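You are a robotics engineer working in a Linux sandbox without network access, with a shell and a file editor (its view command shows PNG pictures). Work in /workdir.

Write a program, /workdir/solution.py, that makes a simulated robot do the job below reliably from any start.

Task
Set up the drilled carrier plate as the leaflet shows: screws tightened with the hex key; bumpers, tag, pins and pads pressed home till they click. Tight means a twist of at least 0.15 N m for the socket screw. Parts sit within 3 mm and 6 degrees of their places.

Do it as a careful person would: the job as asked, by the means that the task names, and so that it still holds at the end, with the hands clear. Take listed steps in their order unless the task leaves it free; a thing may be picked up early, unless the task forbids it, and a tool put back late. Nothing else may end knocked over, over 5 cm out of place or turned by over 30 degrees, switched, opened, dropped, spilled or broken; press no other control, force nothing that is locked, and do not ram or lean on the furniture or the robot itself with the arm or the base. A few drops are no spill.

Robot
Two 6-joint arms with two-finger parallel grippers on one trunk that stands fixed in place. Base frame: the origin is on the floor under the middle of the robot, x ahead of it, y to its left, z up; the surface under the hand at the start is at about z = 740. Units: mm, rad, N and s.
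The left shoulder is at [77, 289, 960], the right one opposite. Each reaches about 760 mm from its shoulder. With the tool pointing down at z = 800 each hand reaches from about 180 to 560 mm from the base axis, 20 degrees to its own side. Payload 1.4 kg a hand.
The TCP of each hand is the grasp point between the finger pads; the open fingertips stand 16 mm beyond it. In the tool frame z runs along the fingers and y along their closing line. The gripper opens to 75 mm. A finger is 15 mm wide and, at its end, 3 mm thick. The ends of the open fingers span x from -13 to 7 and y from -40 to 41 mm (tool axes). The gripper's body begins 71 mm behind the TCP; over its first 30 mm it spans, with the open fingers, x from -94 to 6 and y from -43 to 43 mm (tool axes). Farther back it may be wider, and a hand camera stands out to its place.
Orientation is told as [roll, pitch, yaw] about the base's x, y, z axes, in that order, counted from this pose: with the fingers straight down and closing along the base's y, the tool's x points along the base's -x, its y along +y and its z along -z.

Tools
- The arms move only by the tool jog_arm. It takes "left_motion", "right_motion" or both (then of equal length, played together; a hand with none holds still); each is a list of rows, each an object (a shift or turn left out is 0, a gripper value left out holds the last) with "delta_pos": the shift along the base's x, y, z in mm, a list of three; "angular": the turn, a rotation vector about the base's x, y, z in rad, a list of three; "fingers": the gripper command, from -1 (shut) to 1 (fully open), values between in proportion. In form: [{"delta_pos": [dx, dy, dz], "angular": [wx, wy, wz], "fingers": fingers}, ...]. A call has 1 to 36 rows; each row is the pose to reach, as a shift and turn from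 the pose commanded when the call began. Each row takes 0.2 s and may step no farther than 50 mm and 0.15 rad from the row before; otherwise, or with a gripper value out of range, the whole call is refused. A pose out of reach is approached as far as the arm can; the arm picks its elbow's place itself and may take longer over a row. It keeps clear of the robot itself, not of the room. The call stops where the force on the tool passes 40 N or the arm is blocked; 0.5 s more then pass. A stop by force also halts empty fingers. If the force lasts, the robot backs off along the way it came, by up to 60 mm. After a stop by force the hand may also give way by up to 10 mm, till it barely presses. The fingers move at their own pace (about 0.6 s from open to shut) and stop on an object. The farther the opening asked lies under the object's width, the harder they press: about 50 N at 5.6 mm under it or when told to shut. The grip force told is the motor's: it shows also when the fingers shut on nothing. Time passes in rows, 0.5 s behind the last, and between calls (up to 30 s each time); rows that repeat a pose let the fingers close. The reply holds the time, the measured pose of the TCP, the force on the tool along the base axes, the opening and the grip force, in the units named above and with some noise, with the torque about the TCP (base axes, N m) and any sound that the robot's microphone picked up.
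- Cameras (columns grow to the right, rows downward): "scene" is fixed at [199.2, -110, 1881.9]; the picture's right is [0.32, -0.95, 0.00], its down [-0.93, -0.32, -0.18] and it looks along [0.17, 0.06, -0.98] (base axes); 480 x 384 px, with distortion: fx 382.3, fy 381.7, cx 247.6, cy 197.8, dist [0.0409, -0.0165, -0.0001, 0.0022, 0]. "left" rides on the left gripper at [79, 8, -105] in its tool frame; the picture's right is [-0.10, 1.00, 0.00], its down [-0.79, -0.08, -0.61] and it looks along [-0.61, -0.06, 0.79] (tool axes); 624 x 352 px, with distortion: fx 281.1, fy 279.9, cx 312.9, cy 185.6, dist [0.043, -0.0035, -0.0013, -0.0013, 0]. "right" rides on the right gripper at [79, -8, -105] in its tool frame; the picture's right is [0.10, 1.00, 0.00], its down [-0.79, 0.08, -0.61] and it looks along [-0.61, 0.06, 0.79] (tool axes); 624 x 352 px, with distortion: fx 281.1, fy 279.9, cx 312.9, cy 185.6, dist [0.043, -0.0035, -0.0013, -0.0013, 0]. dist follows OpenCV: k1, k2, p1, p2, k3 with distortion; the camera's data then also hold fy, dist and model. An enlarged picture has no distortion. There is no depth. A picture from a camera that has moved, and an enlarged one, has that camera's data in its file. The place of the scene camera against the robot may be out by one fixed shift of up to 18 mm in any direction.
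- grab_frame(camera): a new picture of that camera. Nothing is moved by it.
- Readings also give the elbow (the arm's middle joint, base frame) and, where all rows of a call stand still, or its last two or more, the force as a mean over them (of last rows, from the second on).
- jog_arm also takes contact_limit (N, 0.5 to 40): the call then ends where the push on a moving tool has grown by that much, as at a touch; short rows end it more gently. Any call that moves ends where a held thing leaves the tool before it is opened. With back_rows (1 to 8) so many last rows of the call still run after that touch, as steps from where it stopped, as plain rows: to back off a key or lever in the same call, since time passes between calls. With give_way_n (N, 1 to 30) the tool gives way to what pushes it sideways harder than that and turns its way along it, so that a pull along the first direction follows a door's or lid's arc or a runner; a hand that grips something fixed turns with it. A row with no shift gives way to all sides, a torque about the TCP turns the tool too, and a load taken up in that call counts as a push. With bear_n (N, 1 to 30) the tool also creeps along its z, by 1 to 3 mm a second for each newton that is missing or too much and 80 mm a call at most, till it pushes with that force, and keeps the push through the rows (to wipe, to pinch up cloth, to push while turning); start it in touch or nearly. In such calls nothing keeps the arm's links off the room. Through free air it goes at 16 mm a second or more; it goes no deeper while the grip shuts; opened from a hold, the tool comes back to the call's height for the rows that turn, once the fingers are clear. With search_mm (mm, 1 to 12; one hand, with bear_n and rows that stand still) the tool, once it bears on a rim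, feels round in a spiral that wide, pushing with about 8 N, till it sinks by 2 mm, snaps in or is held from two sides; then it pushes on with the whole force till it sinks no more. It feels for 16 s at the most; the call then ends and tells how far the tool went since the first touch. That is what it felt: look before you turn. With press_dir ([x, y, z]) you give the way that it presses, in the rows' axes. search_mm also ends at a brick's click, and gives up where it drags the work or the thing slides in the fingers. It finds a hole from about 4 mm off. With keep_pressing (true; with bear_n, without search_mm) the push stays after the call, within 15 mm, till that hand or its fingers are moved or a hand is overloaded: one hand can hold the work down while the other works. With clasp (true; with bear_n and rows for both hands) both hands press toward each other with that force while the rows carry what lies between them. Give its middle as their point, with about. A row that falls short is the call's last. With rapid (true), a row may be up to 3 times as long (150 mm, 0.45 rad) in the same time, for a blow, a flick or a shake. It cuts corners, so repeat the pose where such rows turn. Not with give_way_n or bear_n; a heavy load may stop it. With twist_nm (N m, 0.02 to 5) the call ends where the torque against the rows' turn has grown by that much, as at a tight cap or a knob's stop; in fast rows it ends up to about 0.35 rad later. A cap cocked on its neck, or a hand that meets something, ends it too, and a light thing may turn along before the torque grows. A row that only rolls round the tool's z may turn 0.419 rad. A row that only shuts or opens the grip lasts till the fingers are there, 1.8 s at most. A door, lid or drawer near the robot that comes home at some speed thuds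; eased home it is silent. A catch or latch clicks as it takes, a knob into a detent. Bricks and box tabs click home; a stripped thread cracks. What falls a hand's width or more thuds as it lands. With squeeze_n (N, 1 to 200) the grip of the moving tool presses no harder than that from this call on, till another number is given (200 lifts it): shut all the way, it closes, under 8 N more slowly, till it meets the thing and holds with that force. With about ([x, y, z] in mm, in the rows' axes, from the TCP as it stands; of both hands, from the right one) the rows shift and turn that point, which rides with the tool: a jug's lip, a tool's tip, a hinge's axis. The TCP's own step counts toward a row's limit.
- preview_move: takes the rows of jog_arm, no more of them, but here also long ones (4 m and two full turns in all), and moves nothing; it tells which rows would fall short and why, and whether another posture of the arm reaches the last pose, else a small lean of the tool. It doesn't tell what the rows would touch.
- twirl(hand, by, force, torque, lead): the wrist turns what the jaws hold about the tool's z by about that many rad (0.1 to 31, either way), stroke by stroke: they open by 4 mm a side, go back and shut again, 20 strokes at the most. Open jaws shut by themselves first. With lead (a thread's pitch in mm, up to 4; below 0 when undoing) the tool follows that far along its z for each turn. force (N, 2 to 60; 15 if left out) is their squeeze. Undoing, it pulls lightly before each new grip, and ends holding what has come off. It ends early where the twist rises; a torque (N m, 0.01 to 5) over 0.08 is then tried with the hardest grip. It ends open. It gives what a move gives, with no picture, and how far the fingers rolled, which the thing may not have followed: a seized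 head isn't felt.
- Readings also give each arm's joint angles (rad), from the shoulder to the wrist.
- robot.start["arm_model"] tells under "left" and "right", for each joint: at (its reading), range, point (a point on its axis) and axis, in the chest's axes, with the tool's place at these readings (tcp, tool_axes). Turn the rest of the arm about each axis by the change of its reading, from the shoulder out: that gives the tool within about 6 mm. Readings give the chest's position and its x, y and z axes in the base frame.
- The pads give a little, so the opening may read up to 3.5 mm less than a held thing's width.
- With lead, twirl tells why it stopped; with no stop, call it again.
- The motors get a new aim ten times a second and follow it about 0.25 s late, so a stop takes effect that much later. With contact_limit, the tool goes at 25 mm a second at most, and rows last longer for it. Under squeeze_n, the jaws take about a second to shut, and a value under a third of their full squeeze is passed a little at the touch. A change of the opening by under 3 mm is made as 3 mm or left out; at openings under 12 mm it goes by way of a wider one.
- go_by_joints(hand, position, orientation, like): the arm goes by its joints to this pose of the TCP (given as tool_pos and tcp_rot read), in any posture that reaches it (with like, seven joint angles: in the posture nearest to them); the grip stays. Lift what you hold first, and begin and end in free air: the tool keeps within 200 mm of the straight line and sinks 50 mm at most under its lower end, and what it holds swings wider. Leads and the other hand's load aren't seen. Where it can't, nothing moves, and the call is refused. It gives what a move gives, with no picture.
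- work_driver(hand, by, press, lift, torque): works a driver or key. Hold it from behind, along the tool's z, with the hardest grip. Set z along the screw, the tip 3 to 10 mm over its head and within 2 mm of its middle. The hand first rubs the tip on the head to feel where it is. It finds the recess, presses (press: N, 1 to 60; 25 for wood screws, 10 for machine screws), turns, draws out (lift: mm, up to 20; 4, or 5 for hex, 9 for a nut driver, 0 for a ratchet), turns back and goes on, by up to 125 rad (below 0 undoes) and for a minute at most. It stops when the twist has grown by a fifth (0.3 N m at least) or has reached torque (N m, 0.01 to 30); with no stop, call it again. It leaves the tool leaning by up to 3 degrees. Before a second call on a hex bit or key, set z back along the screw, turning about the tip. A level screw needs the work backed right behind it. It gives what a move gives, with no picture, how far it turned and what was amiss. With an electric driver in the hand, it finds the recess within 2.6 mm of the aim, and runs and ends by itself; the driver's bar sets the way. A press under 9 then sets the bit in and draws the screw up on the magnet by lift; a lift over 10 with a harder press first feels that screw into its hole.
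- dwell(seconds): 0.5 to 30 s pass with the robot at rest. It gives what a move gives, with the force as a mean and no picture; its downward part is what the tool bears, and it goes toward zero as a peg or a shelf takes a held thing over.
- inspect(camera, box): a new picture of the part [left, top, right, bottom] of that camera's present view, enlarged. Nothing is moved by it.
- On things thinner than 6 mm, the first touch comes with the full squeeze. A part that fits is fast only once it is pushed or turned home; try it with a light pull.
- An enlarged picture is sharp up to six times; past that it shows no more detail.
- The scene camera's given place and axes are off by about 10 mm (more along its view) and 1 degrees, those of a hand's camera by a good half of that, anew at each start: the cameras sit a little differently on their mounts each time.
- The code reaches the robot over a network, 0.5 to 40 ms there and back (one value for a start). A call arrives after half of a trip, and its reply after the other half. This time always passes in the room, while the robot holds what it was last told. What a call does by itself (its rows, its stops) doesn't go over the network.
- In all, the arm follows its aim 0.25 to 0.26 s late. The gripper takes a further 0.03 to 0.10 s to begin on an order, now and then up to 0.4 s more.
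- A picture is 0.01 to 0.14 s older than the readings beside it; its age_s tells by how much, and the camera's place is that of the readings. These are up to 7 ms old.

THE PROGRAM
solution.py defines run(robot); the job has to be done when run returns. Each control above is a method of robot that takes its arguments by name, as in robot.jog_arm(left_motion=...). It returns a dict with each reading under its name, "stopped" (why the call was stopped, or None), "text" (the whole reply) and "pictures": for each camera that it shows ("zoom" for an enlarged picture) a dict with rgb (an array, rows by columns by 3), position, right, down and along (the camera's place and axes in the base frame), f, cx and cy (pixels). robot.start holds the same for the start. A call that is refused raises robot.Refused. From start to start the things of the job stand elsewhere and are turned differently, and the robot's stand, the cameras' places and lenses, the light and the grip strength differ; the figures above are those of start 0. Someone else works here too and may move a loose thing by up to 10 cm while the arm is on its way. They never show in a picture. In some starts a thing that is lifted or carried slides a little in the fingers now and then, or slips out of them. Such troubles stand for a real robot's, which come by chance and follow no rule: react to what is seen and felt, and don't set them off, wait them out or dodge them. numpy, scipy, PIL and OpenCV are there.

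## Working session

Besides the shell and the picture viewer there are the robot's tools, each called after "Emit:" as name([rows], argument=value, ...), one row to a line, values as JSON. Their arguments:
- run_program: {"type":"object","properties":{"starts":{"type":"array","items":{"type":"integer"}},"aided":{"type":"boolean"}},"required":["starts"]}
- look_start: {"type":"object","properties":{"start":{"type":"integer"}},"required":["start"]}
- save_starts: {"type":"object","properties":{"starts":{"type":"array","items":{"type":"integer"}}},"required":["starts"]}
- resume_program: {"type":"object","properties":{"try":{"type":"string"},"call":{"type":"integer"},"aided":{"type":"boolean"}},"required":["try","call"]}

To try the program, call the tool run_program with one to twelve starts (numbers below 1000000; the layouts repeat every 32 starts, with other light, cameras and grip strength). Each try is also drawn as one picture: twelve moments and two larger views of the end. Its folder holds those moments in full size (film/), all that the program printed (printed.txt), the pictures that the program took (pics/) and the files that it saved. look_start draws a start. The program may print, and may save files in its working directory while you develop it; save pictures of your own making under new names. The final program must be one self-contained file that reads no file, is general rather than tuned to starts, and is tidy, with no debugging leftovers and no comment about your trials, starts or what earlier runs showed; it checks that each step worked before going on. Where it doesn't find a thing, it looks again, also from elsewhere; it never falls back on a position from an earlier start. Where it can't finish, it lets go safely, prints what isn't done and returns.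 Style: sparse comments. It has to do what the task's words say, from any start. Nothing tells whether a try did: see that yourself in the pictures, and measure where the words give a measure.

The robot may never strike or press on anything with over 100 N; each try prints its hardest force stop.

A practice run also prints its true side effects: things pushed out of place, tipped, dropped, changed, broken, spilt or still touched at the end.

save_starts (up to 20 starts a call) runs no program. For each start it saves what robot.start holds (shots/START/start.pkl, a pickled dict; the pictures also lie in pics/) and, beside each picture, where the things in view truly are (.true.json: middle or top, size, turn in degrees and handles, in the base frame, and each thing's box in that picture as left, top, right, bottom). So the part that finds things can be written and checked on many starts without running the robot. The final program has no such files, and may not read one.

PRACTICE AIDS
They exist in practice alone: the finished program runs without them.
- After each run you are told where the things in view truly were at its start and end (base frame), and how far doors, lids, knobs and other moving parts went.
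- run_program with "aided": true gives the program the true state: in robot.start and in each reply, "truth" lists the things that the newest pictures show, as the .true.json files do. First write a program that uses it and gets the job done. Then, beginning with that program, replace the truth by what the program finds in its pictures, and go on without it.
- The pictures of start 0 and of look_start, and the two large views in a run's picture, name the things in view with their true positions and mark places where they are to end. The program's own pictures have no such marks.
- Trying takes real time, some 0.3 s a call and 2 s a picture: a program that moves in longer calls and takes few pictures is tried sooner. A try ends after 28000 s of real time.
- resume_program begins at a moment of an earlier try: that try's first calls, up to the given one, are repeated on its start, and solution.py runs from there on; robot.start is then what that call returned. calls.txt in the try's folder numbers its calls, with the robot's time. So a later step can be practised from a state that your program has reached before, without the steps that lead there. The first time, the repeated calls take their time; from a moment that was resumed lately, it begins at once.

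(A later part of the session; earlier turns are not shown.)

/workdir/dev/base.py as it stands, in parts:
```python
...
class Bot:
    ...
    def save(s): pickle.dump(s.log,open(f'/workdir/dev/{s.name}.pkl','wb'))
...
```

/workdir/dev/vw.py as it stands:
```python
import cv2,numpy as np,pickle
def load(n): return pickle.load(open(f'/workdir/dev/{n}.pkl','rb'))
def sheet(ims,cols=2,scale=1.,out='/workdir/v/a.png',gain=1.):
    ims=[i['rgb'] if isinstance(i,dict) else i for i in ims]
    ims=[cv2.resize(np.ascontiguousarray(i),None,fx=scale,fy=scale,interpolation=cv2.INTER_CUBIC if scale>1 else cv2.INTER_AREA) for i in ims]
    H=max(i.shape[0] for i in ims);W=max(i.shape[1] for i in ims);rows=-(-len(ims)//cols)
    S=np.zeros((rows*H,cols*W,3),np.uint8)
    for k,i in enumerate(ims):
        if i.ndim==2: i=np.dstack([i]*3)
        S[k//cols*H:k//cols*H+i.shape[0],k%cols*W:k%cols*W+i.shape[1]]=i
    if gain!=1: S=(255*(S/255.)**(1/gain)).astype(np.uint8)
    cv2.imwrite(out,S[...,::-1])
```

```bash
cd /workdir; cat src/h_moves.py; cat dev/harness.py; cat dev/mock.py
```

```text
# ---------------------------------------------------------------- moving about and looking round

def parked(arm):
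    return arm.solve(arm.aimed(285, 1005, 0.6 * np.sign(arm.base[1]), 0.13))


def is_parked(arm):
    return abs(arm.goal - parked(arm)).max() < 0.1


def perch(arm, room, cloud, M, extra):
    """Poses that lead up from M until the hand is clear of everything, and then so many steps up and inward."""
    path = [M]
    while len(path) < 40:
        clear = room.lack(M[None], cloud, 3)[0] <= 0
        if clear and not extra:
            break
        extra -= clear
        inward = unit((arm.base - M[:3, 3]) * (1, 1, 0))
        for pull in range(8 * (clear or len(path) > 8), 60, 4):
            up = shift(10 * EZ + pull * inward) @ M
            if joint_slack(arm.rough(up)) > 0.08 and room.lack(up[None], cloud)[0] <= max(0, room.lack(M[None], cloud)[0]):
                break
        else:
            break
        M = up
        path.append(M)
    return path


def hand_distance(tools, cloud, other):
    """How near the cloud comes, in any of these tool poses, to the other hand and what it holds."""
    P = np.vstack([apply(inv(other.pose()) @ M, cloud[0][::3]) for M in tools])
    least = other.hand().distance(P * other.mirror).min()
    return min(least, other.held.shape.distance(apply(inv(other.grip), P)).min()) if other.held else least


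def free_path(arm, room, cloud, start, end, other=None):
    """Joint angles for a way between two poses that keeps clear of the room, and of the other hand if given."""
    def clear(a, b):
        poses = np.array([arm.pose(q) for q in np.linspace(a, b, int(abs(a - b).max() / 0.05) + 3)])
        lack = room.lack(poses, cloud, 3)
        return lack.max() <= max(-8, lack[0], lack[-1]) and (not other or hand_distance(poses, cloud, other) >= apart)

    apart = other and min(25, 0.7 * hand_distance([start, end], cloud, other))
    for extra in (0,) if other else (2, 5, 9, 14):
        up, down = ([arm.solve(M) for M in perch(arm, room, cloud, pose, extra)] for pose in (start, end))
        middle = arm.solve(arm.aimed(300, 1000, (up[-1][0] + down[-1][0]) / 2, 0.1, (up[-1][5] + down[-1][5]) / -2))
        if clear(up[-1], down[-1]):
            return up[1:] + down[::-1]
        if extra > 2 and clear(up[-1], middle) and clear(middle, down[-1]):
            return up[1:] + [middle] + down[::-1]
    rng = np.random.default_rng(0)
    for spread in np.linspace(0.1, 0.6, 80):
        middle = np.where(rng.random(6) < 0.5, up[-1], down[-1]) + spread * rng.standard_normal(6) * (0.6, 0.5, 0.5, 1, 1, 1)
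        if joint_slack(middle) > 0.1 and clear(up[-1], middle) and clear(middle, down[-1]):
            return up[1:] + [middle] + down[::-1]
    raise Trouble('there is no free way for the arm')


class Worker:
    """Both arms, and what they know of the bench."""

    def __init__(self, robot):
        self.link = Link(robot)
        self.arms = [Arm(self.link, name) for name in BASES]
        self.world, self.rng = None, np.random.default_rng(0)

    def other(self, arm):
        return self.arms[arm is self.arms[0]]

    def travel(self, arm, M, width=None, alone=True):
        other = self.other(arm)
        if alone:
            self.park(other)
        arm.local = np.eye(4) if gap(arm.pose(arm.goal), M)[0] > 120 else arm.local
        cloud = hand_cloud(arm, max(arm.width(), width or 0), True)
        path = free_path(arm, Room(self.world, arm.held, other.held), cloud, arm.pose(arm.goal), M, None if is_parked(other) else other)
        arm.follow(path, width=width, step=35 if arm.held else 42, rest=2)

    def park(self, arm):
        if not is_parked(arm):
            self.travel(arm, arm.pose(parked(arm)), alone=False)

    def calibration_poses(self, arm, plate):
        options = []
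        for _ in range(400):
            spot = apply(plate, (0, self.rng.uniform(-90, 90), 0))
            tilt, side, roll = self.rng.uniform((-0.3, -0.3, -1.2), (0.7, 0.3, 1.2))
            M = arm.viewing(spot, rz(heading(spot - arm.base)) @ ry(-tilt) @ rx(side) @ rz(roll) @ DOWN, self.rng.uniform(250, 330))
            if (joint_slack(arm.rough(M)) > 0.2 and 900 < M[2, 3] < 990 and 250 < M[0, 3] < plate[0, 3] + 30
                    and M[1, 3] * np.sign(arm.base[1]) > -130 and (M @ arm.eye)[0, 3] > 200):
                options.append(arm.rough(M))
        options = np.array(options).reshape(-1, 6)
        picks = [np.median(options, axis=0)]
        for _ in range(min(7, len(options))):
            picks.append(options[np.min([norm((options - q) * (1.5, 1, 1, 1, 1, 0.6), axis=1) for q in picks], axis=0).argmax()])
        return picks[1:]

    def survey(self):
        """Look over the bench, calibrate on the plate, and find the things."""
        views = []
        for arm in self.arms:
            arm.follow([parked(arm)], rest=2, width=75)
        for arm in self.arms:
            own, sure = [], arm.find_fingers()
            for radius, z, tilt, bearings in ((290, 950, -0.28, (0.5, 0.05, -0.4, -0.85)), (430, 950, 0.12, (-0.8, -0.4, 0, 0.4))):
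                for bearing in bearings:
                    arm.follow([arm.solve(arm.aimed(radius, z, bearing * np.sign(arm.base[1]), tilt))], rest=2, step=45)
                    sure = sure or arm.find_fingers()
                    own.append(arm.look())
            for view in own:
                arm.place(view)
            arm.wood, found = find_wood(own), find_plate(own)
            if not found or not sure:
                arm.follow([parked(arm)])
                raise Trouble(f'the {arm.name} camera does not find the plate or its own fingers')
            poses = self.calibration_poses(arm, level(found.pose, PLATE_TOP))
            while poses:
                arm.follow([poses.pop(int(np.argmin([abs(q - arm.goal).max() for q in poses])))], rest=2, step=45)
                own.append(arm.look())
            arm.follow([parked(arm)], step=45)
            arm.match_readings(own)
            views += own
        self.world = World(learn_arms(self.arms, views), views)
        self.stock_take(views)

    def look_at(self, spot, earlier=(), arms=None):
        """A picture of the spot from well above the things, from a side that the earlier views lack."""
        room, options = Room(self.world), []
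        sides = [unit(view.pose[:3, 3] - spot) for view in earlier if norm(view.pose[:3, 3] - spot) < 330]
        for arm in arms or self.arms:
            if arm.held is None:
                draws = self.rng.uniform((-0.6, -0.4, -1.6, 200, -0.4), (0.5, 0.4, 1.6, 380, 0.1), (300, 5))
                tools = np.array([arm.viewing(spot, rz(heading(spot - arm.base)) @ ry(-tilt) @ rx(side) @ rz(roll) @ DOWN, far, (0, up, 1))
                                  for tilt, side, roll, far, up in draws])
                good = (joint_slack(arm.rough(tools)) > 0.2) & (tools[:, 2, 3] > 880) & (tools[:, 1, 3] * np.sign(arm.base[1]) > -130)
                good[good] = room.lack(tools[good], hand_cloud(arm, 75), 3) < -15
                for M, far in zip(tools[good], draws[good, 3]):
                    side = unit((M @ arm.eye)[:3, 3] - spot)
                    cost = far / 150 - 2 * side[2] - 1.5 * min([0.6] + [angle(side, old) for old in sides]) + 0.25 * abs(arm.rough(M) - arm.goal).max()
                    options.append((cost, arm, M))
        if not options:
            return []
        _, arm, M = min(options, key=lambda option: option[0])
        self.travel(arm, M, 75)
        return [arm.look()]

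    def look_round(self, views, count):
        """More pictures, of the stretches of the bench that the views show least."""
        world, grid = self.world, self.world.grid(25)[1:, 1:].reshape(-1, 3) + 15 * EZ
        grid = grid[(grid[:, 0] > 190) & (np.min([norm((grid - base)[:, :2], axis=1) for base in BASES.values()], axis=0) < 760)]
        for thing in world.all(LEAFLET):
            at = apply(inv(thing.pose), grid)
            grid = grid[(at[:, 0] < -100) | (abs(at[:, 1]) > 230)]
        seen = sum((world.coverage(view, grid) for view in views), np.zeros(len(grid)))
        near = np.exp(-(norm(grid[:, None] - grid, axis=2) / 90) ** 2)
        for _ in range(count):
            i = np.argmax(near @ np.exp(-seen))
            new = self.look_at(grid[i], views)
            seen += 0.3 * near[i] + sum(world.coverage(view, grid) for view in new)
            views += new

    def stock_take(self, views):
        """Find every thing, looking again where one is missing or unsure."""
        world = self.world
        self.look_round(views, 5)
        for attempt in range(3):
            world.find_missing(views)
            unsure = [thing for thing in world.things if thing.fill < 0.66 - 0.12 * attempt and not thing.home]
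            if attempt == 2 or not unsure and not world.missing():
                break
            for thing in sorted(unsure, key=lambda thing: thing.middle()[1])[:8]:
                views += self.look_at(thing.middle(), views)
                world.things.remove(thing)
            self.look_round(views, 5 if len(world.missing()) > len(unsure) else 0)
        for arm in self.arms:
            self.park(arm)
        return views
import lib,io
from lib import *
KINDS={k.name:k for k in (LEAFLET,TRAY,RACK,BLOCK,KEY,*PARTS,Kind('plate','steel',1,PLATE))}
class P(pickle.Pickler):
    def persistent_id(s,o):
        if isinstance(o,Kind) and o.name in KINDS: return ('k',o.name)
        if isinstance(o,Shape):
            for k in KINDS.values():
                if o is k.shape: return ('s',k.name)
        if isinstance(o,Spy): return ('r','')
class U(pickle.Unpickler):
    def persistent_load(s,i): return KINDS[i[1]] if i[0]=='k' else KINDS[i[1]].shape if i[0]=='s' else s.robot
class Abort(BaseException): pass
LIMIT=[1e9]
class Spy:
    def __init__(s,robot): s.robot,s.start,s.Refused,s.n,s.log=robot,robot.start,robot.Refused,0,open('log.txt','w');NOTEFILE[0]=s.log;s.t=0
    def __getattr__(s,name):
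        def f(**a):
            if s.t>LIMIT[0]: raise Abort()
            t0=time.time();r=getattr(s.robot,name)(**a);s.n+=1;s.t=r.get('t',s.t)
            extra=r['text'] if name not in('jog_arm','inspect','grab_frame') or r.get('stopped') or any(w in r['text'].lower() for w in('click','thud','crack','heard','sound','short')) else ''
            extra=' | '.join(l for l in extra.split('\n') if not l.startswith(('left_','right_','chest','t:')) and 'joints allow a turn' not in l)
            if r.get('stopped'): print('STOPTEXT',r['text'],file=s.log)
            print(s.n,name,r.get('t'),f'w{time.time()-t0:.1f} c{time.process_time():.0f}',{k:(len(v) if 'motion' in k else v) for k,v in a.items()},extra[:400],file=s.log,flush=True);return r
        return f
def startno(): return int(os.getcwd().split('start')[-1].split('_')[0])
def checkpoint(job,tag=''):
    spy=job.link.robot;os.makedirs('/workdir/dev/ck',exist_ok=True)
    job.link.reply={k:v for k,v in job.link.reply.items() if k not in('pictures','truth')}
    with open(f"/workdir/dev/ck/{startno()}_{job.link.reply['t']:.1f}.pkl",'wb') as f: P(f).dump((job,spy.n))
    print(f"CK {tag} call {spy.n} t {job.link.reply['t']:.1f} cpu {time.process_time():.0f}",file=spy.log,flush=True)
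def load_ck(path,robot=None):
    with open(path,'rb') as f: u=U(f);u.robot=robot;o=u.load()
    return o
def restore(robot):
    spy=Spy(robot)
    if robot.start['t']==0: return None,spy
    c=min(glob.glob(f'/workdir/dev/ck/{startno()}_*.pkl'),key=lambda p:(round(abs(float(p.split('_')[-1][:-4])-robot.start['t']),1),-os.path.getmtime(p)))
    job,spy.n=load_ck(c,spy);[a.__dict__.setdefault(k,np.zeros(6)) for a in job.arms for k in ('drift','side')];print('resumed',os.path.basename(c),'at',robot.start['t']);job.link.reply=robot.start if 'left_tool_pos' in robot.start else job.link.reply
    return job,spy
def keep(views,name):
    pickle.dump([{k:v for k,v in w.__dict__.items() if k not in('arm','hand','tones')}|dict(name=w.arm.name,eye=w.arm.eye,wood=w.arm.wood,width=2*w.hand.hulls[0][0,1]) for w in views],open(name,'wb'))
def kept(name):
    out=[]
    def stream(p):
        with open(p,'rb') as f:
            while f.peek(1): yield pickle.load(f)
    for d in pickle.load(open(name,'rb')) if name.endswith('.pkl') else stream(glob.glob(f'/workdir/runs/{name}*/views.pk')[0]):
        v=View.__new__(View);v.__dict__.update(d);v.hand=make_hand(d['width']);v.arm=type('A',(),dict(wood=d['wood'],name=d['name'],eye=d['eye']));out.append(v)
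    return out
def check_world(W,n):
    G=inv(gauge(W.plate));msg=[]
    for t in truth(n):
        k=TRUE[t['name']];c=[(norm(apply(G,x.middle())-t['centre']),i,x) for i,x in enumerate(W.all(k))]
        if not c or min(c)[0]>8: msg.append(f"MISS {k.name} {t['centre']} {min(c)[0] if c else 0:.0f}");continue
        e,_,x=min(c);tilt=np.degrees(angle(x.pose[:3,2],EZ))
        if abs(tilt-t['tilt'])>9: msg.append(f"tilt {k.name} {tilt:.0f}/{t['tilt']}")
        elif k is GUIDE and abs(wrap(heading((G@x.pose)[:3,0])-np.radians(t['yaw'])))>.15: msg.append(f"yaw {np.degrees(heading((G@x.pose)[:3,0])):.0f}/{t['yaw']}")
    return msg+[f'count {k.name} {len(W.all(k))}' for k in (LEAFLET,TRAY,RACK,BLOCK,KEY,*PARTS) if len(W.all(k))!=k.count]
"""python mock.py [-c] [-f RATE] [-v] LAYOUT... : kinematic dry run of Job.work over the true layouts"""
import lib,traceback,copy
from lib import *
from t30 import true_world
G=lib.__dict__
args=sys.argv[1:];COLL='-c' in args;VERB='-v' in args;RATE=0.
if '-f' in args: i=args.index('-f');RATE=float(args[i+1]);del args[i:i+2]
args=[a for a in args if a[0]!='-']
NOTEFILE[0]=sys.stdout if VERB else open('/dev/null','w')
class S: pass
def where(): return '<'.join(f.name for f in traceback.extract_stack()[::-1] if '/src/' in f.filename and f.name not in('follow','line','glide','persist','work','<genexpr>'))[:70]
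def chance(k=1): return S.rng.random()<RATE*k
def call(self,name,**a): self.reply['t']+=a.get('seconds',0);return self.reply
Link.call=call
def setw(arm,w): arm.link.reply[arm.name+'_grip_width']=w
def play(self,joints,width=None,**o):
    self.link.reply['t']+=.2*len(joints)+.5;S.calls+=1
    self.command=self.motors=self.links=joints[-1]
    if width is not None:
        setw(self,S.width if width==0 else width)
        self.link.reply[self.name+'_finger_force']=50*(width==0)
Arm.play=play
Arm.joints=lambda s:s.goal
Arm.load=lambda s,q,w:0*q
_follow=Arm.follow
def collide(arm,path,width):
    job=S.job;W=job.world;qs=[arm.goal]
    for q in path: qs+=list(np.linspace(qs[-1],q,int(abs(q-qs[-1]).max()/.04)+2)[1:])
    held=[a.held for a in job.arms];w=arm.width()
    for i,q in enumerate(qs[1:]):
        if i==3 and width: w=width
        M=arm.pose(q);P=apply(M,hand_cloud(arm,w,True)[0]);nh=len(hand_cloud(arm,w)[0])
        if P[:,2].min()>1010: continue
        for name,sh,T in [('plate',PLATE,W.plate),('bench',Shape().add_solid(box(-213,482,-615,606,-30,0)),W.bench.pose)]+[(t.kind.name,t.shape,t.pose) for t in W.things if t not in held]:
            Q=apply(inv(T),P);k=np.flatnonzero(norm(Q-sh.middle,axis=1)<sh.radius+1)
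            if len(k):
                d=sh.distance(Q[k]);j=d.argmin()
                if d[j]<-.6 and (k[j]<nh or not any(s in where() for s in('enter','push','tighten','set_down','pick','return_key','rise<take_key'))):
                    key=(where(),name,'hand' if k[j]<nh else 'held');S.coll[key]=min(S.coll.get(key,0),round(d[j],1))
        o=job.other(arm)
        if hand_distance([M],hand_cloud(arm,w),o)<0 and 'hand_over' not in where(): S.coll[(where(),'other hand','')]=-1
def follow(self,path,learn=.3,press=0.,**o):
    if min(joint_slack(q) for q in path)<0: S.coll[(where(),'limit','')]=-1
    if COLL: collide(self,path,o.get('width'))
    _follow(self,path,0,press,**o)
    if self.held and len(path)>2 and chance(.3):
        print('   *slip',self.held.kind.name,where());t=self.held;setw(self,0.)
        S.drop[t]=next(iter(resting_poses(S.job.world,Room(S.job.world,t),t.kind,t.kind.rests[-1:])[::-1]));raise Stopped('the held thing left the tool')
    if chance(.1): print('   *stop',where());raise Stopped('force')
Arm.follow=follow
def bear(self,M,force,point,torque=(0,0,0),step=15.):
    seat=S.seat
    if norm(torque):
        d=min(S.left,.08);S.left-=d
        M=shift(seat.pose[:3,3])@frame(rz(-d))@shift(-seat.pose[:3,3])@M
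    if force[2]<0 and seat is not None and self.held:
        h=apply(inv(seat.pose)@M,self.grip[:3,3])[2];to=0 if seat.kind not in CLICKING or -force[2]>13 else min(h,3)
        if seat.kind is not KEY and chance(.5): to=h
        M=shift(0,0,to-h)@M
        if seat.kind in CLICKING and to==0: self.link.heard+='heard: a snap'
    if joint_slack(self.solve(M))<0: S.coll[(where(),'limit','')]=-1
    if COLL: collide(self,[self.solve(M)],None)
    self.goal=self.solve(M);self.glide([self.goal],rest=2)
Arm.bear=bear
class V: pass
def look(self,points=None,least=104):
    v=V();v.joints,v.arm,v.hand=self.goal,self,self.hand();self.place(v);S.pics+=1;return v
Arm.look=look
def mfit(shape,M,shots,sigma,pivot=None,blockers=(),search=True,colour=None):
    if blockers: blockers(shots[0][0])
    if chance(.5): print('   *nofit',where());return Fit(M,np.eye(6),.1,100)
    return Fit(M,np.eye(6),.9,100)
G['fit']=mfit;G['colour_fill']=lambda *a:1.;G['find_plate']=lambda views:None
World.coverage=lambda s,v,P:1.*(norm(P-v.pose[:3,3],axis=1)<420)
World.find_fixture=lambda s,v,k:[]
def find_missing(self,views,kinds=None):
    for t in S.all:
        if t not in self.things and len(self.all(t.kind))<t.kind.count:
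            u=Thing(t.kind,S.drop.pop(t,t.pose));S.all[S.all.index(t)]=u;self.things.append(u)
World.find_missing=find_missing
def wrap_method(cls,name,pre):
    f=getattr(cls,name)
    def g(self,*a,**k): pre(self,*a,**k);return f(self,*a,**k)
    setattr(cls,name,g)
wrap_method(Handler,'grip',lambda s,arm,thing,leg,o:setattr(S,'width',leg.width-1.5 if not chance() else 0.))
wrap_method(Fitter,'push',lambda s,arm,seat,*a:setattr(S,'seat',seat))
def pre_tighten(s,arm,seat): S.seat,S.left=socket(seat),1.9
wrap_method(Screwer,'tighten',pre_tighten)
def pre_stroke(s,arm,screw,grasp,first,span): S.width=12.;S.sunk[screw]=S.sunk.get(screw,0)+.8*span*PITCH/6.283
wrap_method(Screwer,'stroke',pre_stroke)
_sh=Screwer.screw_height
def screw_height(s,arm,seat,doubt):
    _sh(s,arm,seat,doubt);S.z0.setdefault(seat.thing,seat.pose[2,3]);return S.z0[seat.thing]-S.sunk.get(seat.thing,0)-seat.pose[2,3]
Screwer.screw_height=screw_height
if hasattr(Job,'drag'):
    wrap_method(Job,'drag',lambda s,*a:setattr(S,'width',0.))
_note=G['note']
def mnote(*a):
    if a[0]=='=====':
        legs=a[3]
        if len(legs)>2 or a[6]>8 or a[5]>44: S.routes.append(f"{a[2]}:"+''.join(('^' if l[1] else '_')+l[0][0]+str(l[3]) for l in legs)+f">{a[5]:.0f}={a[6]:.0f}")
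    if a[0]=='drag': S.routes.append(f'DRAG {a[1:]}')
    if a[0] not in('land','view'): _note(*a)
G['note']=mnote
for n in [int(a) for a in args] or LAYOUTS:
    W,arms=true_world(n);t0=time.time()
    for t in W.all(KEY): t.pose=t.pose@shift(0,0,TABLE+BLOCK.height-KEY.stub-t.pose[2,3])
    job=Job.__new__(Job);job.link,job.arms,job.world,job.rng=arms[0].link,arms,W,np.random.default_rng(0)
    S.job,S.rng,S.calls,S.pics,S.coll,S.routes,S.sunk,S.z0,S.all,S.drop,S.seat=job,np.random.default_rng(n),0,0,{},[],{},{},list(W.things),{},None
    job.link.reply=dict(job.link.reply,t=0.)
    for a in arms: a.goal=a.command=a.motors=a.links=parked(a)
    job.survey=lambda:None
    print(f'--- {n}',W.plate[:2,3].round(),flush=True)
    try: job.run()
    except Exception: traceback.print_exc(file=sys.stdout)
    print(f"    sim {job.link.reply['t']:.0f}s calls {S.calls} pics {S.pics} cpu {time.time()-t0:.0f}s",' '.join(S.routes))
    for k,v in S.coll.items(): print('    COLL',k,v)
```

```bash
cd /workdir/dev; cat log.sh tl.sh; grep -n "^[A-Z_]* = Kind\|^[A-Z_, ]* = \|^class \|^def " ../src/b_shapes.py | cut -c1-220; sed -n '/^class Kind/,/^def /p' ../src/b_shapes.py | head -40
```

```text
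#!/bin/bash
# usage: log.sh RUN_start [width]
grep -v "jog_arm.*} $\| inspect \|grab_frame" /workdir/runs/$1*/log.txt | sed 's/np.float64//g; s/  */ /g; s/\[ /[/g' | cut -c1-${2:-170}
bash /workdir/dev/log.sh $1 130 | sed -n '/^key /,$p' | grep -v "^\[v\|^held\|^CK" | awk '/^turn /{if(!f){f=1;n=0;print}; n++; prev=last;last=$0; next} {if(f){print last" (n="n")";f=0}; print}'
4:def planes(points):
9:def prism(outline, z0, z1):
13:def box(x0, x1, y0, y1, z0, z1):
17:class Shape:
171:LETTERS = (
185:HOLES = {'A': (48, 80, 6.8), 'B': (48, 0, 6.8), 'C': (48, -80, 6.8), 'D': (-48, 80, 6.8), 'E': (-48, -36, 6.8),
188:STUDS = [(x, y) for x in (70, -70) for y in (134, -134)]
189:DOWELS = [(x, y) for x in (17, -17) for y in (136, -136)]
190:STRIPE = np.array([(-78, -100), (-78, 100), (-86, 100), (-86, -100)], float)
191:PLATE_HEIGHT = 28.0
194:def make_plate():
211:PLATE = make_plate()
214:def make_part(profile, *rings):
221:def make_post(h):
225:def make_pin(stub, body, nose):
230:def make_guide():
238:def make_hand(width):
260:def make_rack():
267:def make_block():
273:def make_key():
279:class Kind:
293:RACK_HOLES = [(x, y, r) for x, r in ((-52.3, 4.5), (0, 7), (52.3, 6.8)) for y in (-54.2, 0, 54.2)]
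294:KEY_LENGTH = 102.0
295:LEAFLET = Kind('leaflet', 'pale', 1, Shape().add_block([(x, y, z) for y in (-212, 212) for x, z in ((-90, 0), (90, 0), (48, 258))], 8), round=False)
296:TRAY = Kind('tray', 'pale', 1, Shape().add_block(box(-70.7, 70.7, -120.5, 120.5, 0, 9), 5), round=False)
297:RACK = Kind('rack', 'blue', 1, make_rack(), round=False)
298:BLOCK = Kind('key block', 'black', 1, make_block(), round=False)
299:KEY = Kind('hex key', 'red', 1, make_key(), (0, 86), 35, round=False, weight=0.5)
301:GUIDE = Kind('end guide', 'orange', 2, make_guide(), (0, 90, 180), round=False, weight=0.4)
302:SCREW = Kind('screw', 'black', 2, make_part([(3.2, 0), (3.9, 0.8), (3.9, 25), (6.5, 25), (6.5, 32.6), (6.1, 33)], (33, 3.8, 0.5, 0)), (83, 180))
303:TAG = Kind('tag', 'brass', 1, make_part([(3, 0), (4, 1), (4, 10), (14, 10), (14, 21), (12, 23)], (23, 8, 1, 1), (23, 6, 1, -1)),
305:BUMPER = Kind('bumper', 'black', 4, make_part([(14, 0), (14, 18)], (18, 6.2, 0.5, 0), (17, 5.1, 0.7, 1)), (0, 90))
306:THIN_PIN = Kind('thin pin', 'steel', 1, make_pin(5, 10, 6), (0, 90), 13, weight=1.2)
307:THICK_PIN = Kind('thick pin', 'steel', 1, make_pin(7, 12, 8), (0, 90), 13, weight=1.8)
308:SHORT_POST = Kind('gold post', 'brass', 2, make_post(53), (0, 90), 13, weight=0.8)
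309:TALL_POST = Kind('black post', 'black', 2, make_post(73), (0, 90), 13, weight=1.1)
310:PAD = Kind('pad', 'green', 4, make_part([(12, 0), (12, 13.5), (11, 14.5)]), (0, 90))
311:PARTS = (GUIDE, SCREW, TAG, BUMPER, THIN_PIN, THICK_PIN, SHORT_POST, TALL_POST, PAD)
class Kind:
    """A sort of thing. Rests are the tilts in which it can lie; stub is how deep it can stand in a hole."""

    def __init__(self, name, colour, count, shape, rests=(0,), stub=0, round=True, weight=0.1):
        self.name, self.colour, self.count, self.shape, self.painted = name, colour, count, shape, shape
        self.rests, self.stub, self.round, self.weight = np.radians(rests), stub, round, weight
        self.corners = np.vstack(shape.hulls)
        self.height = self.corners[:, 2].max()

    def cloud(self):
        return self.shape.surface(8)


RACK_HOLES = [(x, y, r) for x, r in ((-52.3, 4.5), (0, 7), (52.3, 6.8)) for y in (-54.2, 0, 54.2)]
KEY_LENGTH = 102.0
LEAFLET = Kind('leaflet', 'pale', 1, Shape().add_block([(x, y, z) for y in (-212, 212) for x, z in ((-90, 0), (90, 0), (48, 258))], 8), round=False)
TRAY = Kind('tray', 'pale', 1, Shape().add_block(box(-70.7, 70.7, -120.5, 120.5, 0, 9), 5), round=False)
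RACK = Kind('rack', 'blue', 1, make_rack(), round=False)
BLOCK = Kind('key block', 'black', 1, make_block(), round=False)
KEY = Kind('hex key', 'red', 1, make_key(), (0, 86), 35, round=False, weight=0.5)
KEY.painted = Shape().add_solid(KEY.shape.hulls[-1])
GUIDE = Kind('end guide', 'orange', 2, make_guide(), (0, 90, 180), round=False, weight=0.4)
SCREW = Kind('screw', 'black', 2, make_part([(3.2, 0), (3.9, 0.8), (3.9, 25), (6.5, 25), (6.5, 32.6), (6.1, 33)], (33, 3.8, 0.5, 0)), (83, 180))
TAG = Kind('tag', 'brass', 1, make_part([(3, 0), (4, 1), (4, 10), (14, 10), (14, 21), (12, 23)], (23, 8, 1, 1), (23, 6, 1, -1)),
           (0, 42, 90, 180), 10, weight=0.5)
BUMPER = Kind('bumper', 'black', 4, make_part([(14, 0), (14, 18)], (18, 6.2, 0.5, 0), (17, 5.1, 0.7, 1)), (0, 90))
THIN_PIN = Kind('thin pin', 'steel', 1, make_pin(5, 10, 6), (0, 90), 13, weight=1.2)
THICK_PIN = Kind('thick pin', 'steel', 1, make_pin(7, 12, 8), (0, 90), 13, weight=1.8)
SHORT_POST = Kind('gold post', 'brass', 2, make_post(53), (0, 90), 13, weight=0.8)
TALL_POST = Kind('black post', 'black', 2, make_post(73), (0, 90), 13, weight=1.1)
PAD = Kind('pad', 'green', 4, make_part([(12, 0), (12, 13.5), (11, 14.5)]), (0, 90))
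PARTS = (GUIDE, SCREW, TAG, BUMPER, THIN_PIN, THICK_PIN, SHORT_POST, TALL_POST, PAD)
```

```bash
cd /workdir/dev; for s in 63 51 38 32; do echo == $s; cut -c1-200 ../runs/026_start$s/printed.txt | head -30; done
```

```text
== 63
Nothing is done: the left camera does not find the plate or its own fingers.
t 26 calls 23 cpu 2
== 51
survey t 154 []
no end guide can be brought to its place
no end guide can be brought to its place
no end guide can be brought to its place
no end guide can be brought to its place
no end guide can be brought to its place
no screw can be brought to its place
no screw can be brought to its place
no screw can be brought to its place
no screw can be brought to its place
no screw can be brought to its place
Not done: end guide at right, screw at left, screw at right.
t 251 calls 137 cpu 67
== 38
survey t 207 ['MISS thin pin [347.0, 359.0, 792.0] 0', 'count thin pin 0']
the hex key is not where it was
no hex key can be brought to its place
no hex key can be brought to its place
no hex key can be brought to its place
no hex key can be brought to its place
Not done: the hex key is not back in its block.
The plate is set up.
t 1046 calls 626 cpu 102
== 32
survey t 198 []
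the end guide is not where it was
stopped in row 5 (left hand): the held thing left the tool; the commanded pose is now the measured one
the right screw is not seen
ABORT
t 1151 calls 710 cpu 102
```

```bash
cd /workdir; ls runs/026_start63 runs/026_start63/pics | head -60; cut -c1-160 runs/026_start63/log.txt | head -30; sed -n '/^def find_wood/,/^class World/p' src/*.py | head -150
```

```text
runs/026_start63:
calls.txt
film
film.png
lands.pkl
log.txt
pics
printed.txt
solution.py

runs/026_start63/pics:
000_left.json
000_left.png
000_right.json
000_right.png
000_scene.json
000_scene.png
005_left.json
005_left.png
006_zoom.json
006_zoom.png
007_zoom.json
007_zoom.png
009_left.json
009_left.png
012_left.json
012_left.png
014_left.json
014_left.png
016_left.json
016_left.png
019_left.json
019_left.png
021_left.json
021_left.png
023_left.json
023_left.png
026_left.json
026_left.png
1 jog_arm 2.4 w2.0 c1 {'left_motion': 9} 
2 jog_arm 5.3 w2.8 c1 {'right_motion': 12} 
3 dwell 6.4 w1.4 c1 {'seconds': 0.5} 
4 grab_frame None w1.4 c1 {'camera': 'left'} 
5 inspect None w1.1 c1 {'camera': 'left', 'box': [125, 163, 288, 255]} 
6 inspect None w1.1 c1 {'camera': 'left', 'box': [313, 149, 474, 240]} 
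7 jog_arm 8.8 w2.3 c1 {'left_motion': 8} 
8 grab_frame None w1.4 c1 {'camera': 'left'} 
9 jog_arm 10.9 w2.2 c1 {'left_motion': 8} 
10 grab_frame None w1.9 c1 {'camera': 'left'} 
11 jog_arm 13.1 w1.9 c1 {'left_motion': 8} 
12 grab_frame None w1.3 c1 {'camera': 'left'} 
13 jog_arm 15.3 w2.2 c1 {'left_motion': 8} 
14 grab_frame None w1.2 c1 {'camera': 'left'} 
15 jog_arm 17.3 w2.3 c1 {'left_motion': 7} 
16 grab_frame None w2.5 c1 {'camera': 'left'} 
17 jog_arm 19.5 w2.2 c1 {'left_motion': 8} 
18 grab_frame None w1.4 c1 {'camera': 'left'} 
19 jog_arm 21.7 w2.5 c1 {'left_motion': 8} 
20 grab_frame None w1.5 c1 {'camera': 'left'} 
21 jog_arm 23.9 w2.2 c1 {'left_motion': 8} 
22 grab_frame None w2.2 c1 {'camera': 'left'} 
23 jog_arm 26.5 w2.5 c2 {'left_motion': 8} 
def find_wood(views):
    """The log colour of the bench in one camera's pictures."""
    logs = np.log(np.vstack([view.blurred(1)[::5, ::5].reshape(-1, 3) for view in views]) + 3)
    wood = np.array([0.15, 0, -0.27])
    for _ in range(2):
        off = logs - wood
        wood = np.median(logs[norm(off - off[:, 1:2], axis=1) < 0.13], axis=0)
    return np.float32(wood)


class View:
    """One picture, freed of distortion; camera axes are right, down, along."""

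    def __init__(self, pic):
        self.rgb = np.ascontiguousarray(pic['rgb'])
        self.size = np.array(self.rgb.shape[1::-1])
        K = np.array([[pic['f'], 0, pic['cx'] - 0.5], [0, pic.get('fy', pic['f']), pic['cy'] - 0.5], [0, 0, 1]])
        self.lens = K, np.array(pic.get('dist', np.zeros(5)), float)
        if self.lens[1].any():
            K = cv2.getOptimalNewCameraMatrix(*self.lens, self.size, 0)[0]
            where = cv2.initUndistortRectifyMap(*self.lens, None, K, self.size, cv2.CV_32FC2)
            self.rgb = cv2.remap(self.rgb, *where, cv2.INTER_CUBIC, borderMode=cv2.BORDER_REPLICATE)
        self.f, self.c = np.diag(K)[:2], K[:2, 2]
        self.told = frame(Rotation.from_matrix(np.c_[pic['right'], pic['down'], pic['along']]).as_matrix(), pic['position'])

    @functools.lru_cache(7)
    def blurred(self, step):
        return cv2.GaussianBlur(self.rgb.astype(np.float32), (0, 0), 0.6 * step)

    def tones(self):
        return tones(self.blurred(1), self.arm.wood)

    def project(self, P):
        return P[..., :2] / np.maximum(P[..., 2:], 1) * self.f + self.c

    def rays(self, uv):
        x = (np.asarray(uv, float) - self.c) / self.f
        return np.concatenate([x, np.ones_like(x[..., :1])], -1)

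    def on_level(self, uv, z):
        d = self.rays(uv) @ self.pose[:3, :3].T
        return self.pose[:3, 3] + d * ((z - self.pose[2, 3]) / np.minimum(d[..., 2], -0.05))[..., None]

    def outline(self, shape, M, margin=0):
        """Which pixels the shape covers."""
        mask = np.zeros(self.size[::-1], np.uint8)
        for hull in shape.hulls:
            P = apply(inv(self.pose) @ M, hull)
            near, far = P[P[:, 2] <= 12], P[P[:, 2] > 12]
            if len(far):
                cuts = near[:, None] + (far - near[:, None]) * ((12 - near[:, None, 2:]) / (far[:, 2:] - near[:, None, 2:]))
                uv = self.project(np.vstack([far, cuts.reshape(-1, 3)]))
                cv2.fillConvexPoly(mask, cv2.convexHull(np.int32(uv * 4)), 1, shift=2)
        grow = int(min(40, margin * self.f[0] / max(norm(apply(M, shape.middle) - self.pose[:3, 3]), 60) + 0.5))
        return cv2.dilate(mask, np.ones((2 * grow + 1,) * 2, np.uint8)) > 0

    def inside(self, uv, margin=0):
        return ((uv >= margin) & (uv <= self.size - 1 - margin)).all(-1)

    def sample(self, uv, step=1):
        flat = uv.reshape(len(uv), -1, 2).astype(np.float32)
        got = cv2.remap(self.blurred(step), flat, None, cv2.INTER_LINEAR, borderMode=cv2.BORDER_REPLICATE)
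        return got.reshape(*uv.shape[:-1], 3)


def visible_edges(shape, M, view, C, blockers):
    """Edge samples of the shape at M that the camera at C can see; blockers are (shape, pose, margin)."""
    rows = shape.edges(apply(inv(M), C[:3, 3]))
    P = apply(inv(C) @ M, rows[:, :3])
    rows = rows[(P[:, 2] > 20) & view.inside(view.project(P), 4)]
    for other, N, grow in [(shape, M, -shape.sunk), *blockers]:
        if len(rows):
            rows = rows[~other.hides(apply(inv(N), C[:3, 3]), apply(inv(N) @ M, rows[:, :3]), grow)]
    return rows


def find_edges(rows, M, view, C, pivot, spread, colour):
    """For each sample: the strongest picture edges across it, and how its image moves with a twist about the pivot."""
    W = inv(C) @ M
    P = apply(W, rows[:, :3])
    uv = view.project(P)
    along = view.project(P + 0.05 * rows[:, 3:6] @ W[:3, :3].T) - uv
    across = unit(along)[:, ::-1] * (1, -1)
    slope = np.stack([((view.project(P + 0.05 * e) - uv) * across).sum(1) / 0.05 for e in (inv(C) @ pivot)[:3, :3].T], 1)
    J = np.c_[slope, np.cross(apply(inv(pivot) @ M, rows[:, :3]), slope)]
    scale = view.f[0] / P[:, 2]
    reach = np.clip(2.5 * np.percentile(np.sqrt(((J @ spread) * J).sum(1)), 80), 3, 90)
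    step = 1 if reach < 17 else 2 if reach < 40 else 4
    s = np.arange(-int(reach / step) - 3, int(reach / step) + 4) * step
    side = np.array([-1, 0, 1]) * np.clip(0.45 * np.median(scale), step, 3 * step)
    grid = uv[:, None, None] + s[:, None, None] * across[:, None, None] + side[:, None] * unit(along)[:, None, None]
    line = view.sample(grid, step).mean(2)
    change = line[:, 2:] - line[:, :-2]
    g = norm(change, axis=2) / np.sqrt(3)
    g = np.where(rows[:, 10:11] * change.sum(2) > 0, 0, g)
    a, b, c = g[:, :-2], g[:, 1:-1], g[:, 2:]
    where = s[2:-2] + step * np.clip(0.5 * (a - c) / np.minimum(a - 2 * b + c, -1e-6), -0.5, 0.5)
    strength = np.where((b > a) & (b >= c), b * b / (b * b + 30), 0)
    if colour:
        like = COLOURS[colour].take(tones(line, view.arm.wood))
        outward = ((view.project(P + 0.05 * rows[:, 6:9] @ W[:3, :3].T) - uv) * across).sum(1)[:, None]
        inner, outer = np.where(outward > 0, like[:, :-4], like[:, 4:]), np.where(outward > 0, like[:, 4:], like[:, :-4])
        strength = strength * np.where(rows[:, 6:9].any(1)[:, None], (0.55 + 0.45 * inner) * (1 - 0.45 * outer), 1)
    best = np.argsort(-strength, axis=1)[:, :5]
    blur = np.hypot(0.45 * step, 0.17 * scale)
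    return J, np.take_along_axis(where, best, 1), np.take_along_axis(strength, best, 1), rows[:, 9], blur


class Fit:
    def __init__(self, pose, cov, score, count):
        self.pose, self.cov, self.score, self.count = pose, cov, score, count


def fit(shape, M, shots, sigma, pivot=None, blockers=(), search=True, colour=None):
    """Fit the pose M to the shots, a list of (view, camera pose); sigma is its doubt as a twist in the pivot frame."""
    pivot = M if pivot is None else pivot
    prior = np.diag(np.square(sigma)) if np.ndim(sigma) == 1 else sigma
    firm = np.linalg.inv(prior)
    rng = np.random.default_rng(0)
    x, spread = np.zeros(6), prior
    for stage in range(0 if search else 1, 3):
        now = pivot @ twist(x) @ inv(pivot) @ M
        found = [find_edges(rows, now, view, C, pivot @ shift(x[:3]), spread, colour) for view, C in shots
                 for rows in [visible_edges(shape, now, view, C, blockers(view) if blockers else ())] if len(rows) > 3]
        if not found:
            return Fit(M, prior, 0.0, 0)
        J, where, strength, weight, blur = (np.concatenate(a) for a in zip(*found))
        dx = np.zeros(6)
        if stage == 0:
            k = rng.permutation(len(J))[:260]
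            for _ in range(6):
                tries = dx + rng.standard_normal((200, 6)) @ np.linalg.cholesky(spread).T
                tries[0] = dx
                width = np.hypot(blur[k], 0.3 * np.sqrt(((J[k] @ spread) * J[k]).sum(1)))
                miss = ((tries @ J[k].T)[:, :, None] - where[k]).astype(np.float32) / width[:, None].astype(np.float32)
                gain = (np.maximum(1 - miss * miss / 5, 0) ** 2 * strength[k].astype(np.float32)).max(2) @ weight[k]
                cost = 0.5 * ((tries @ firm) * tries).sum(1) - 60 * gain / max(weight[k].sum(), 40)
                elite = tries[np.argsort(cost)[:16]]
                dx = elite[:6].mean(0)
                spread = 0.8 * np.cov(elite.T) + 0.1 * spread
        for widen in (2.5, 1.8, 1.3, 1, 1) if stage < 2 else (1.3, 1, 1):
            miss = where - (J @ dx)[:, None]
            like = strength * np.exp(-0.5 * (miss / (1.6 * widen * blur[:, None])) ** 2)
            pick = like.argmax(1)[:, None]
            miss, like = np.take_along_axis(miss, pick, 1)[:, 0], np.take_along_axis(like, pick, 1)[:, 0]
            w = 0.3 * weight * like / blur ** 2
            cov = np.linalg.inv((J.T * w) @ J + firm)
            dx = dx + cov @ ((J.T * w) @ miss - firm @ (x + dx))
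        x = np.r_[x[:3] + dx[:3], rotvec(rot(dx[3:]) @ rot(x[3:]))]
```

```bash
cd /workdir; cat src/e_plate.py; cd dev; export OMP_NUM_THREADS=1 OPENBLAS_NUM_THREADS=1; cat > t80.py <<'E'
from lib import *
import json
from PIL import Image
d='/workdir/runs/026_start63/pics/'
ims=[np.array(Image.open(d+f'{i:03d}_left.png').convert('RGB')) for i in (5,9,12,14,16,19,21,23,26)]
Image.fromarray(np.vstack([np.hstack(ims[i:i+3]) for i in (0,3,6)])).resize((1500,846)).save('/workdir/v/a.png')
E
python t80.py; cat lib.py | head -40
```

```text
# ---------------------------------------------------------------- finding the plate

TABLE = 740.0
PLATE_TOP = TABLE + PLATE_HEIGHT


def level(M, z):
    return frame(rz(heading(M[:3, 0])), (M[0, 3], M[1, 3], z))


def own_hand(view):
    return [(view.hand, view.tool, 2)]


def plate_pivot(view, plate):
    """The middle of the part of the plate that the view shows."""
    rows = visible_edges(PLATE, plate, view, view.pose, own_hand(view))
    return shift(rows[:, :3].mean(0)) if len(rows) > 120 else None


def fit_plate(view, plate, doubts):
    found = None
    for mm, rad in doubts:
        pivot = plate_pivot(view, plate)
        if pivot is None:
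            return None
        found = fit(PLATE, plate, [(view, view.pose)], [mm] * 3 + [rad] * 3, plate @ pivot, own_hand)
        found.view, found.pivot, plate = view, pivot, found.pose
    return found if found.score > 0.5 and found.count > 120 else None


def find_plate(views):
    """Look for the red stripe, and fit the plate beside it."""
    guesses = []
    for view in views:
        r, g, b = view.blurred(1).transpose(2, 0, 1) + 3
        _, labels, stats, _ = cv2.connectedComponentsWithStats(np.uint8((g < 0.55 * r) & (b < 0.55 * r) & (b > 0.65 * g) & (r > 25)))
        for i in np.flatnonzero(stats[:, 4] > 60)[1:]:
            P = view.on_level(np.argwhere(labels == i)[:, ::-1], PLATE_TOP)
            middle, size, turn = cv2.minAreaRect(np.float32(P[:, :2]))
            if 120 < max(size) < 270 and min(size) < 22:
                doubt = abs(max(size) - 200) + norm(view.pose[:2, 3] - middle) / 10
                guesses.append((doubt, view, middle, np.radians(turn + 90 * (size[0] > size[1]))))
    fits = [fit_plate(view, frame(rz(yaw + flip), (*middle, PLATE_TOP)) @ shift(82, 0, 0), ((12, 0.045), (4, 0.02)))
            for _, view, middle, yaw in sorted(guesses, key=lambda guess: guess[0])[:4] for flip in (0, np.pi)]
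    return max(filter(None, fits), key=lambda found: found.score * min(found.count, 500), default=None)


def learn_arms(arms, views):
    """Calibrate the arms on all views that show the plate, and return the plate's pose."""
    plate = None
    for arm in arms:
        own = [view for view in views if view.arm is arm]
        first = find_plate(own)
        if first is None:
            raise Trouble(f'the {arm.name} camera does not find the plate')
        arm.add_sighting(first.view, first, first.pivot)
        plate = calibrate(arms, level(first.pose, PLATE_TOP) if plate is None else plate)
        for view in sorted(own, key=lambda view: norm(view.joints - first.view.joints))[1:]:
            arm.place(view)
            found = fit_plate(view, plate, ((7, 0.025), (2, 0.01)))
            if found:
                arm.add_sighting(view, found, found.pivot)
                plate = calibrate([arm], plate, fixed=arm is not arms[0])
    plate = calibrate(arms, plate)
    for view in views:
        view.arm.place(view)
    return plate
import glob,os,pickle,time,json,sys
for _f in sorted(glob.glob('/workdir/src/*.py')): exec(compile(open(_f).read(),_f,'exec'))
from vw import sheet,load
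np.set_printoptions(precision=2,suppress=True,linewidth=200)
def draw(view,C,items,scale=2,blockers=(),im=None,crop=None):
    if im is None: im=cv2.resize((255*(view.rgb/255.)**.7).astype('u1'),None,fx=scale,fy=scale,interpolation=cv2.INTER_CUBIC)
    for it in items:
        sh,M=it[:2];col=it[2] if len(it)>2 else (255,0,255)
        rows=visible_edges(sh,M,view,C,blockers)
        for u in (view.project(apply(inv(C)@M,rows[:,:3]))+.5)*scale-.5: cv2.circle(im,(int(u[0]*16),int(u[1]*16)),12,col,-1,cv2.LINE_AA,4)
    return im
def readtool(r,h): return frame(Rotation.from_euler('xyz',r[h+'_tcp_rot']).as_matrix()@DOWN,r[h+'_tool_pos'])
class FakeRobot:
    class Refused(Exception): pass
    def __init__(s,n): s.start=pickle.load(open(f'/workdir/shots/{n%32}/start.pkl','rb'))
def load_survey(n,drop=(0,9,10,19)):
    d=pickle.load(open(f'/workdir/dev/sv/{n}.pkl','rb'));link=Link(FakeRobot(n));arms=[Arm(link,h) for h in BASES];views=[]
    for a in arms: a.eye,a.mount=d['eye'][a.name]
    for i,v in enumerate(d['views']):
        if i in drop: continue
        T=v['told'];w=View(dict(rgb=v['rgb'],f=v['f'][0],fy=v['f'][1],cx=v['c'][0]+.5,cy=v['c'][1]+.5,dist=v['dist'],right=T[:3,0],down=T[:3,1],along=T[:3,2],position=T[:3,3]));w.joints,w.tag,w.name=v['joints'],v['tag'],v['name'];w.arm=arms[v['name']=='right'];w.hand=make_hand(75.);w.arm.place(w);views.append(w)
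    if "errors" in d and len(d["errors"][0])==len(ERROR_DOUBT):
        for a,e in zip(arms,d['errors']): a.errors=e
        for w in views: w.arm.place(w)
    return arms,views,d
def truth(n):
    T=[]
    for c in ('scene','left','right'):
        for t in json.load(open(f'/workdir/shots/{n%32}/pics/000_{c}.true.json'))['things']:
            if not any(u['name']==t['name'] and u['centre']==t['centre'] for u in T): T.append(t)
    return T
LAYOUTS=[n for n in range(32) if os.path.exists(f'/workdir/dev/sv/{n}.pkl')]
def ortho(views,plate,z,x0,x1,y0,y1,res,grid=50):
    X,Y=np.meshgrid(np.arange(x1,x0,-1/res),np.arange(y1,y0,-1/res),indexing='ij')
    P=apply(plate,np.stack([X,Y,0*X+z-768],-1));out=np.zeros((*X.shape,3),'u1');best=np.zeros(X.shape)
    for v in views:
        Q=apply(inv(v.pose),P);uv=v.project(Q);m=np.zeros(v.size[::-1],'u1')
        for h in v.hand.hulls[:5]: cv2.fillConvexPoly(m,cv2.convexHull(v.project(apply(inv(v.pose)@v.tool,h)).astype('i4')),1)
        m=cv2.dilate(m,np.ones((9,9),'u1'))
        d=P-v.pose[:3,3];w=(-d[...,2]/norm(d,axis=-1))*(Q[...,2]>20)*v.inside(uv,2)*(1-cv2.remap(m,uv.astype('f4'),None,cv2.INTER_NEAREST))
```

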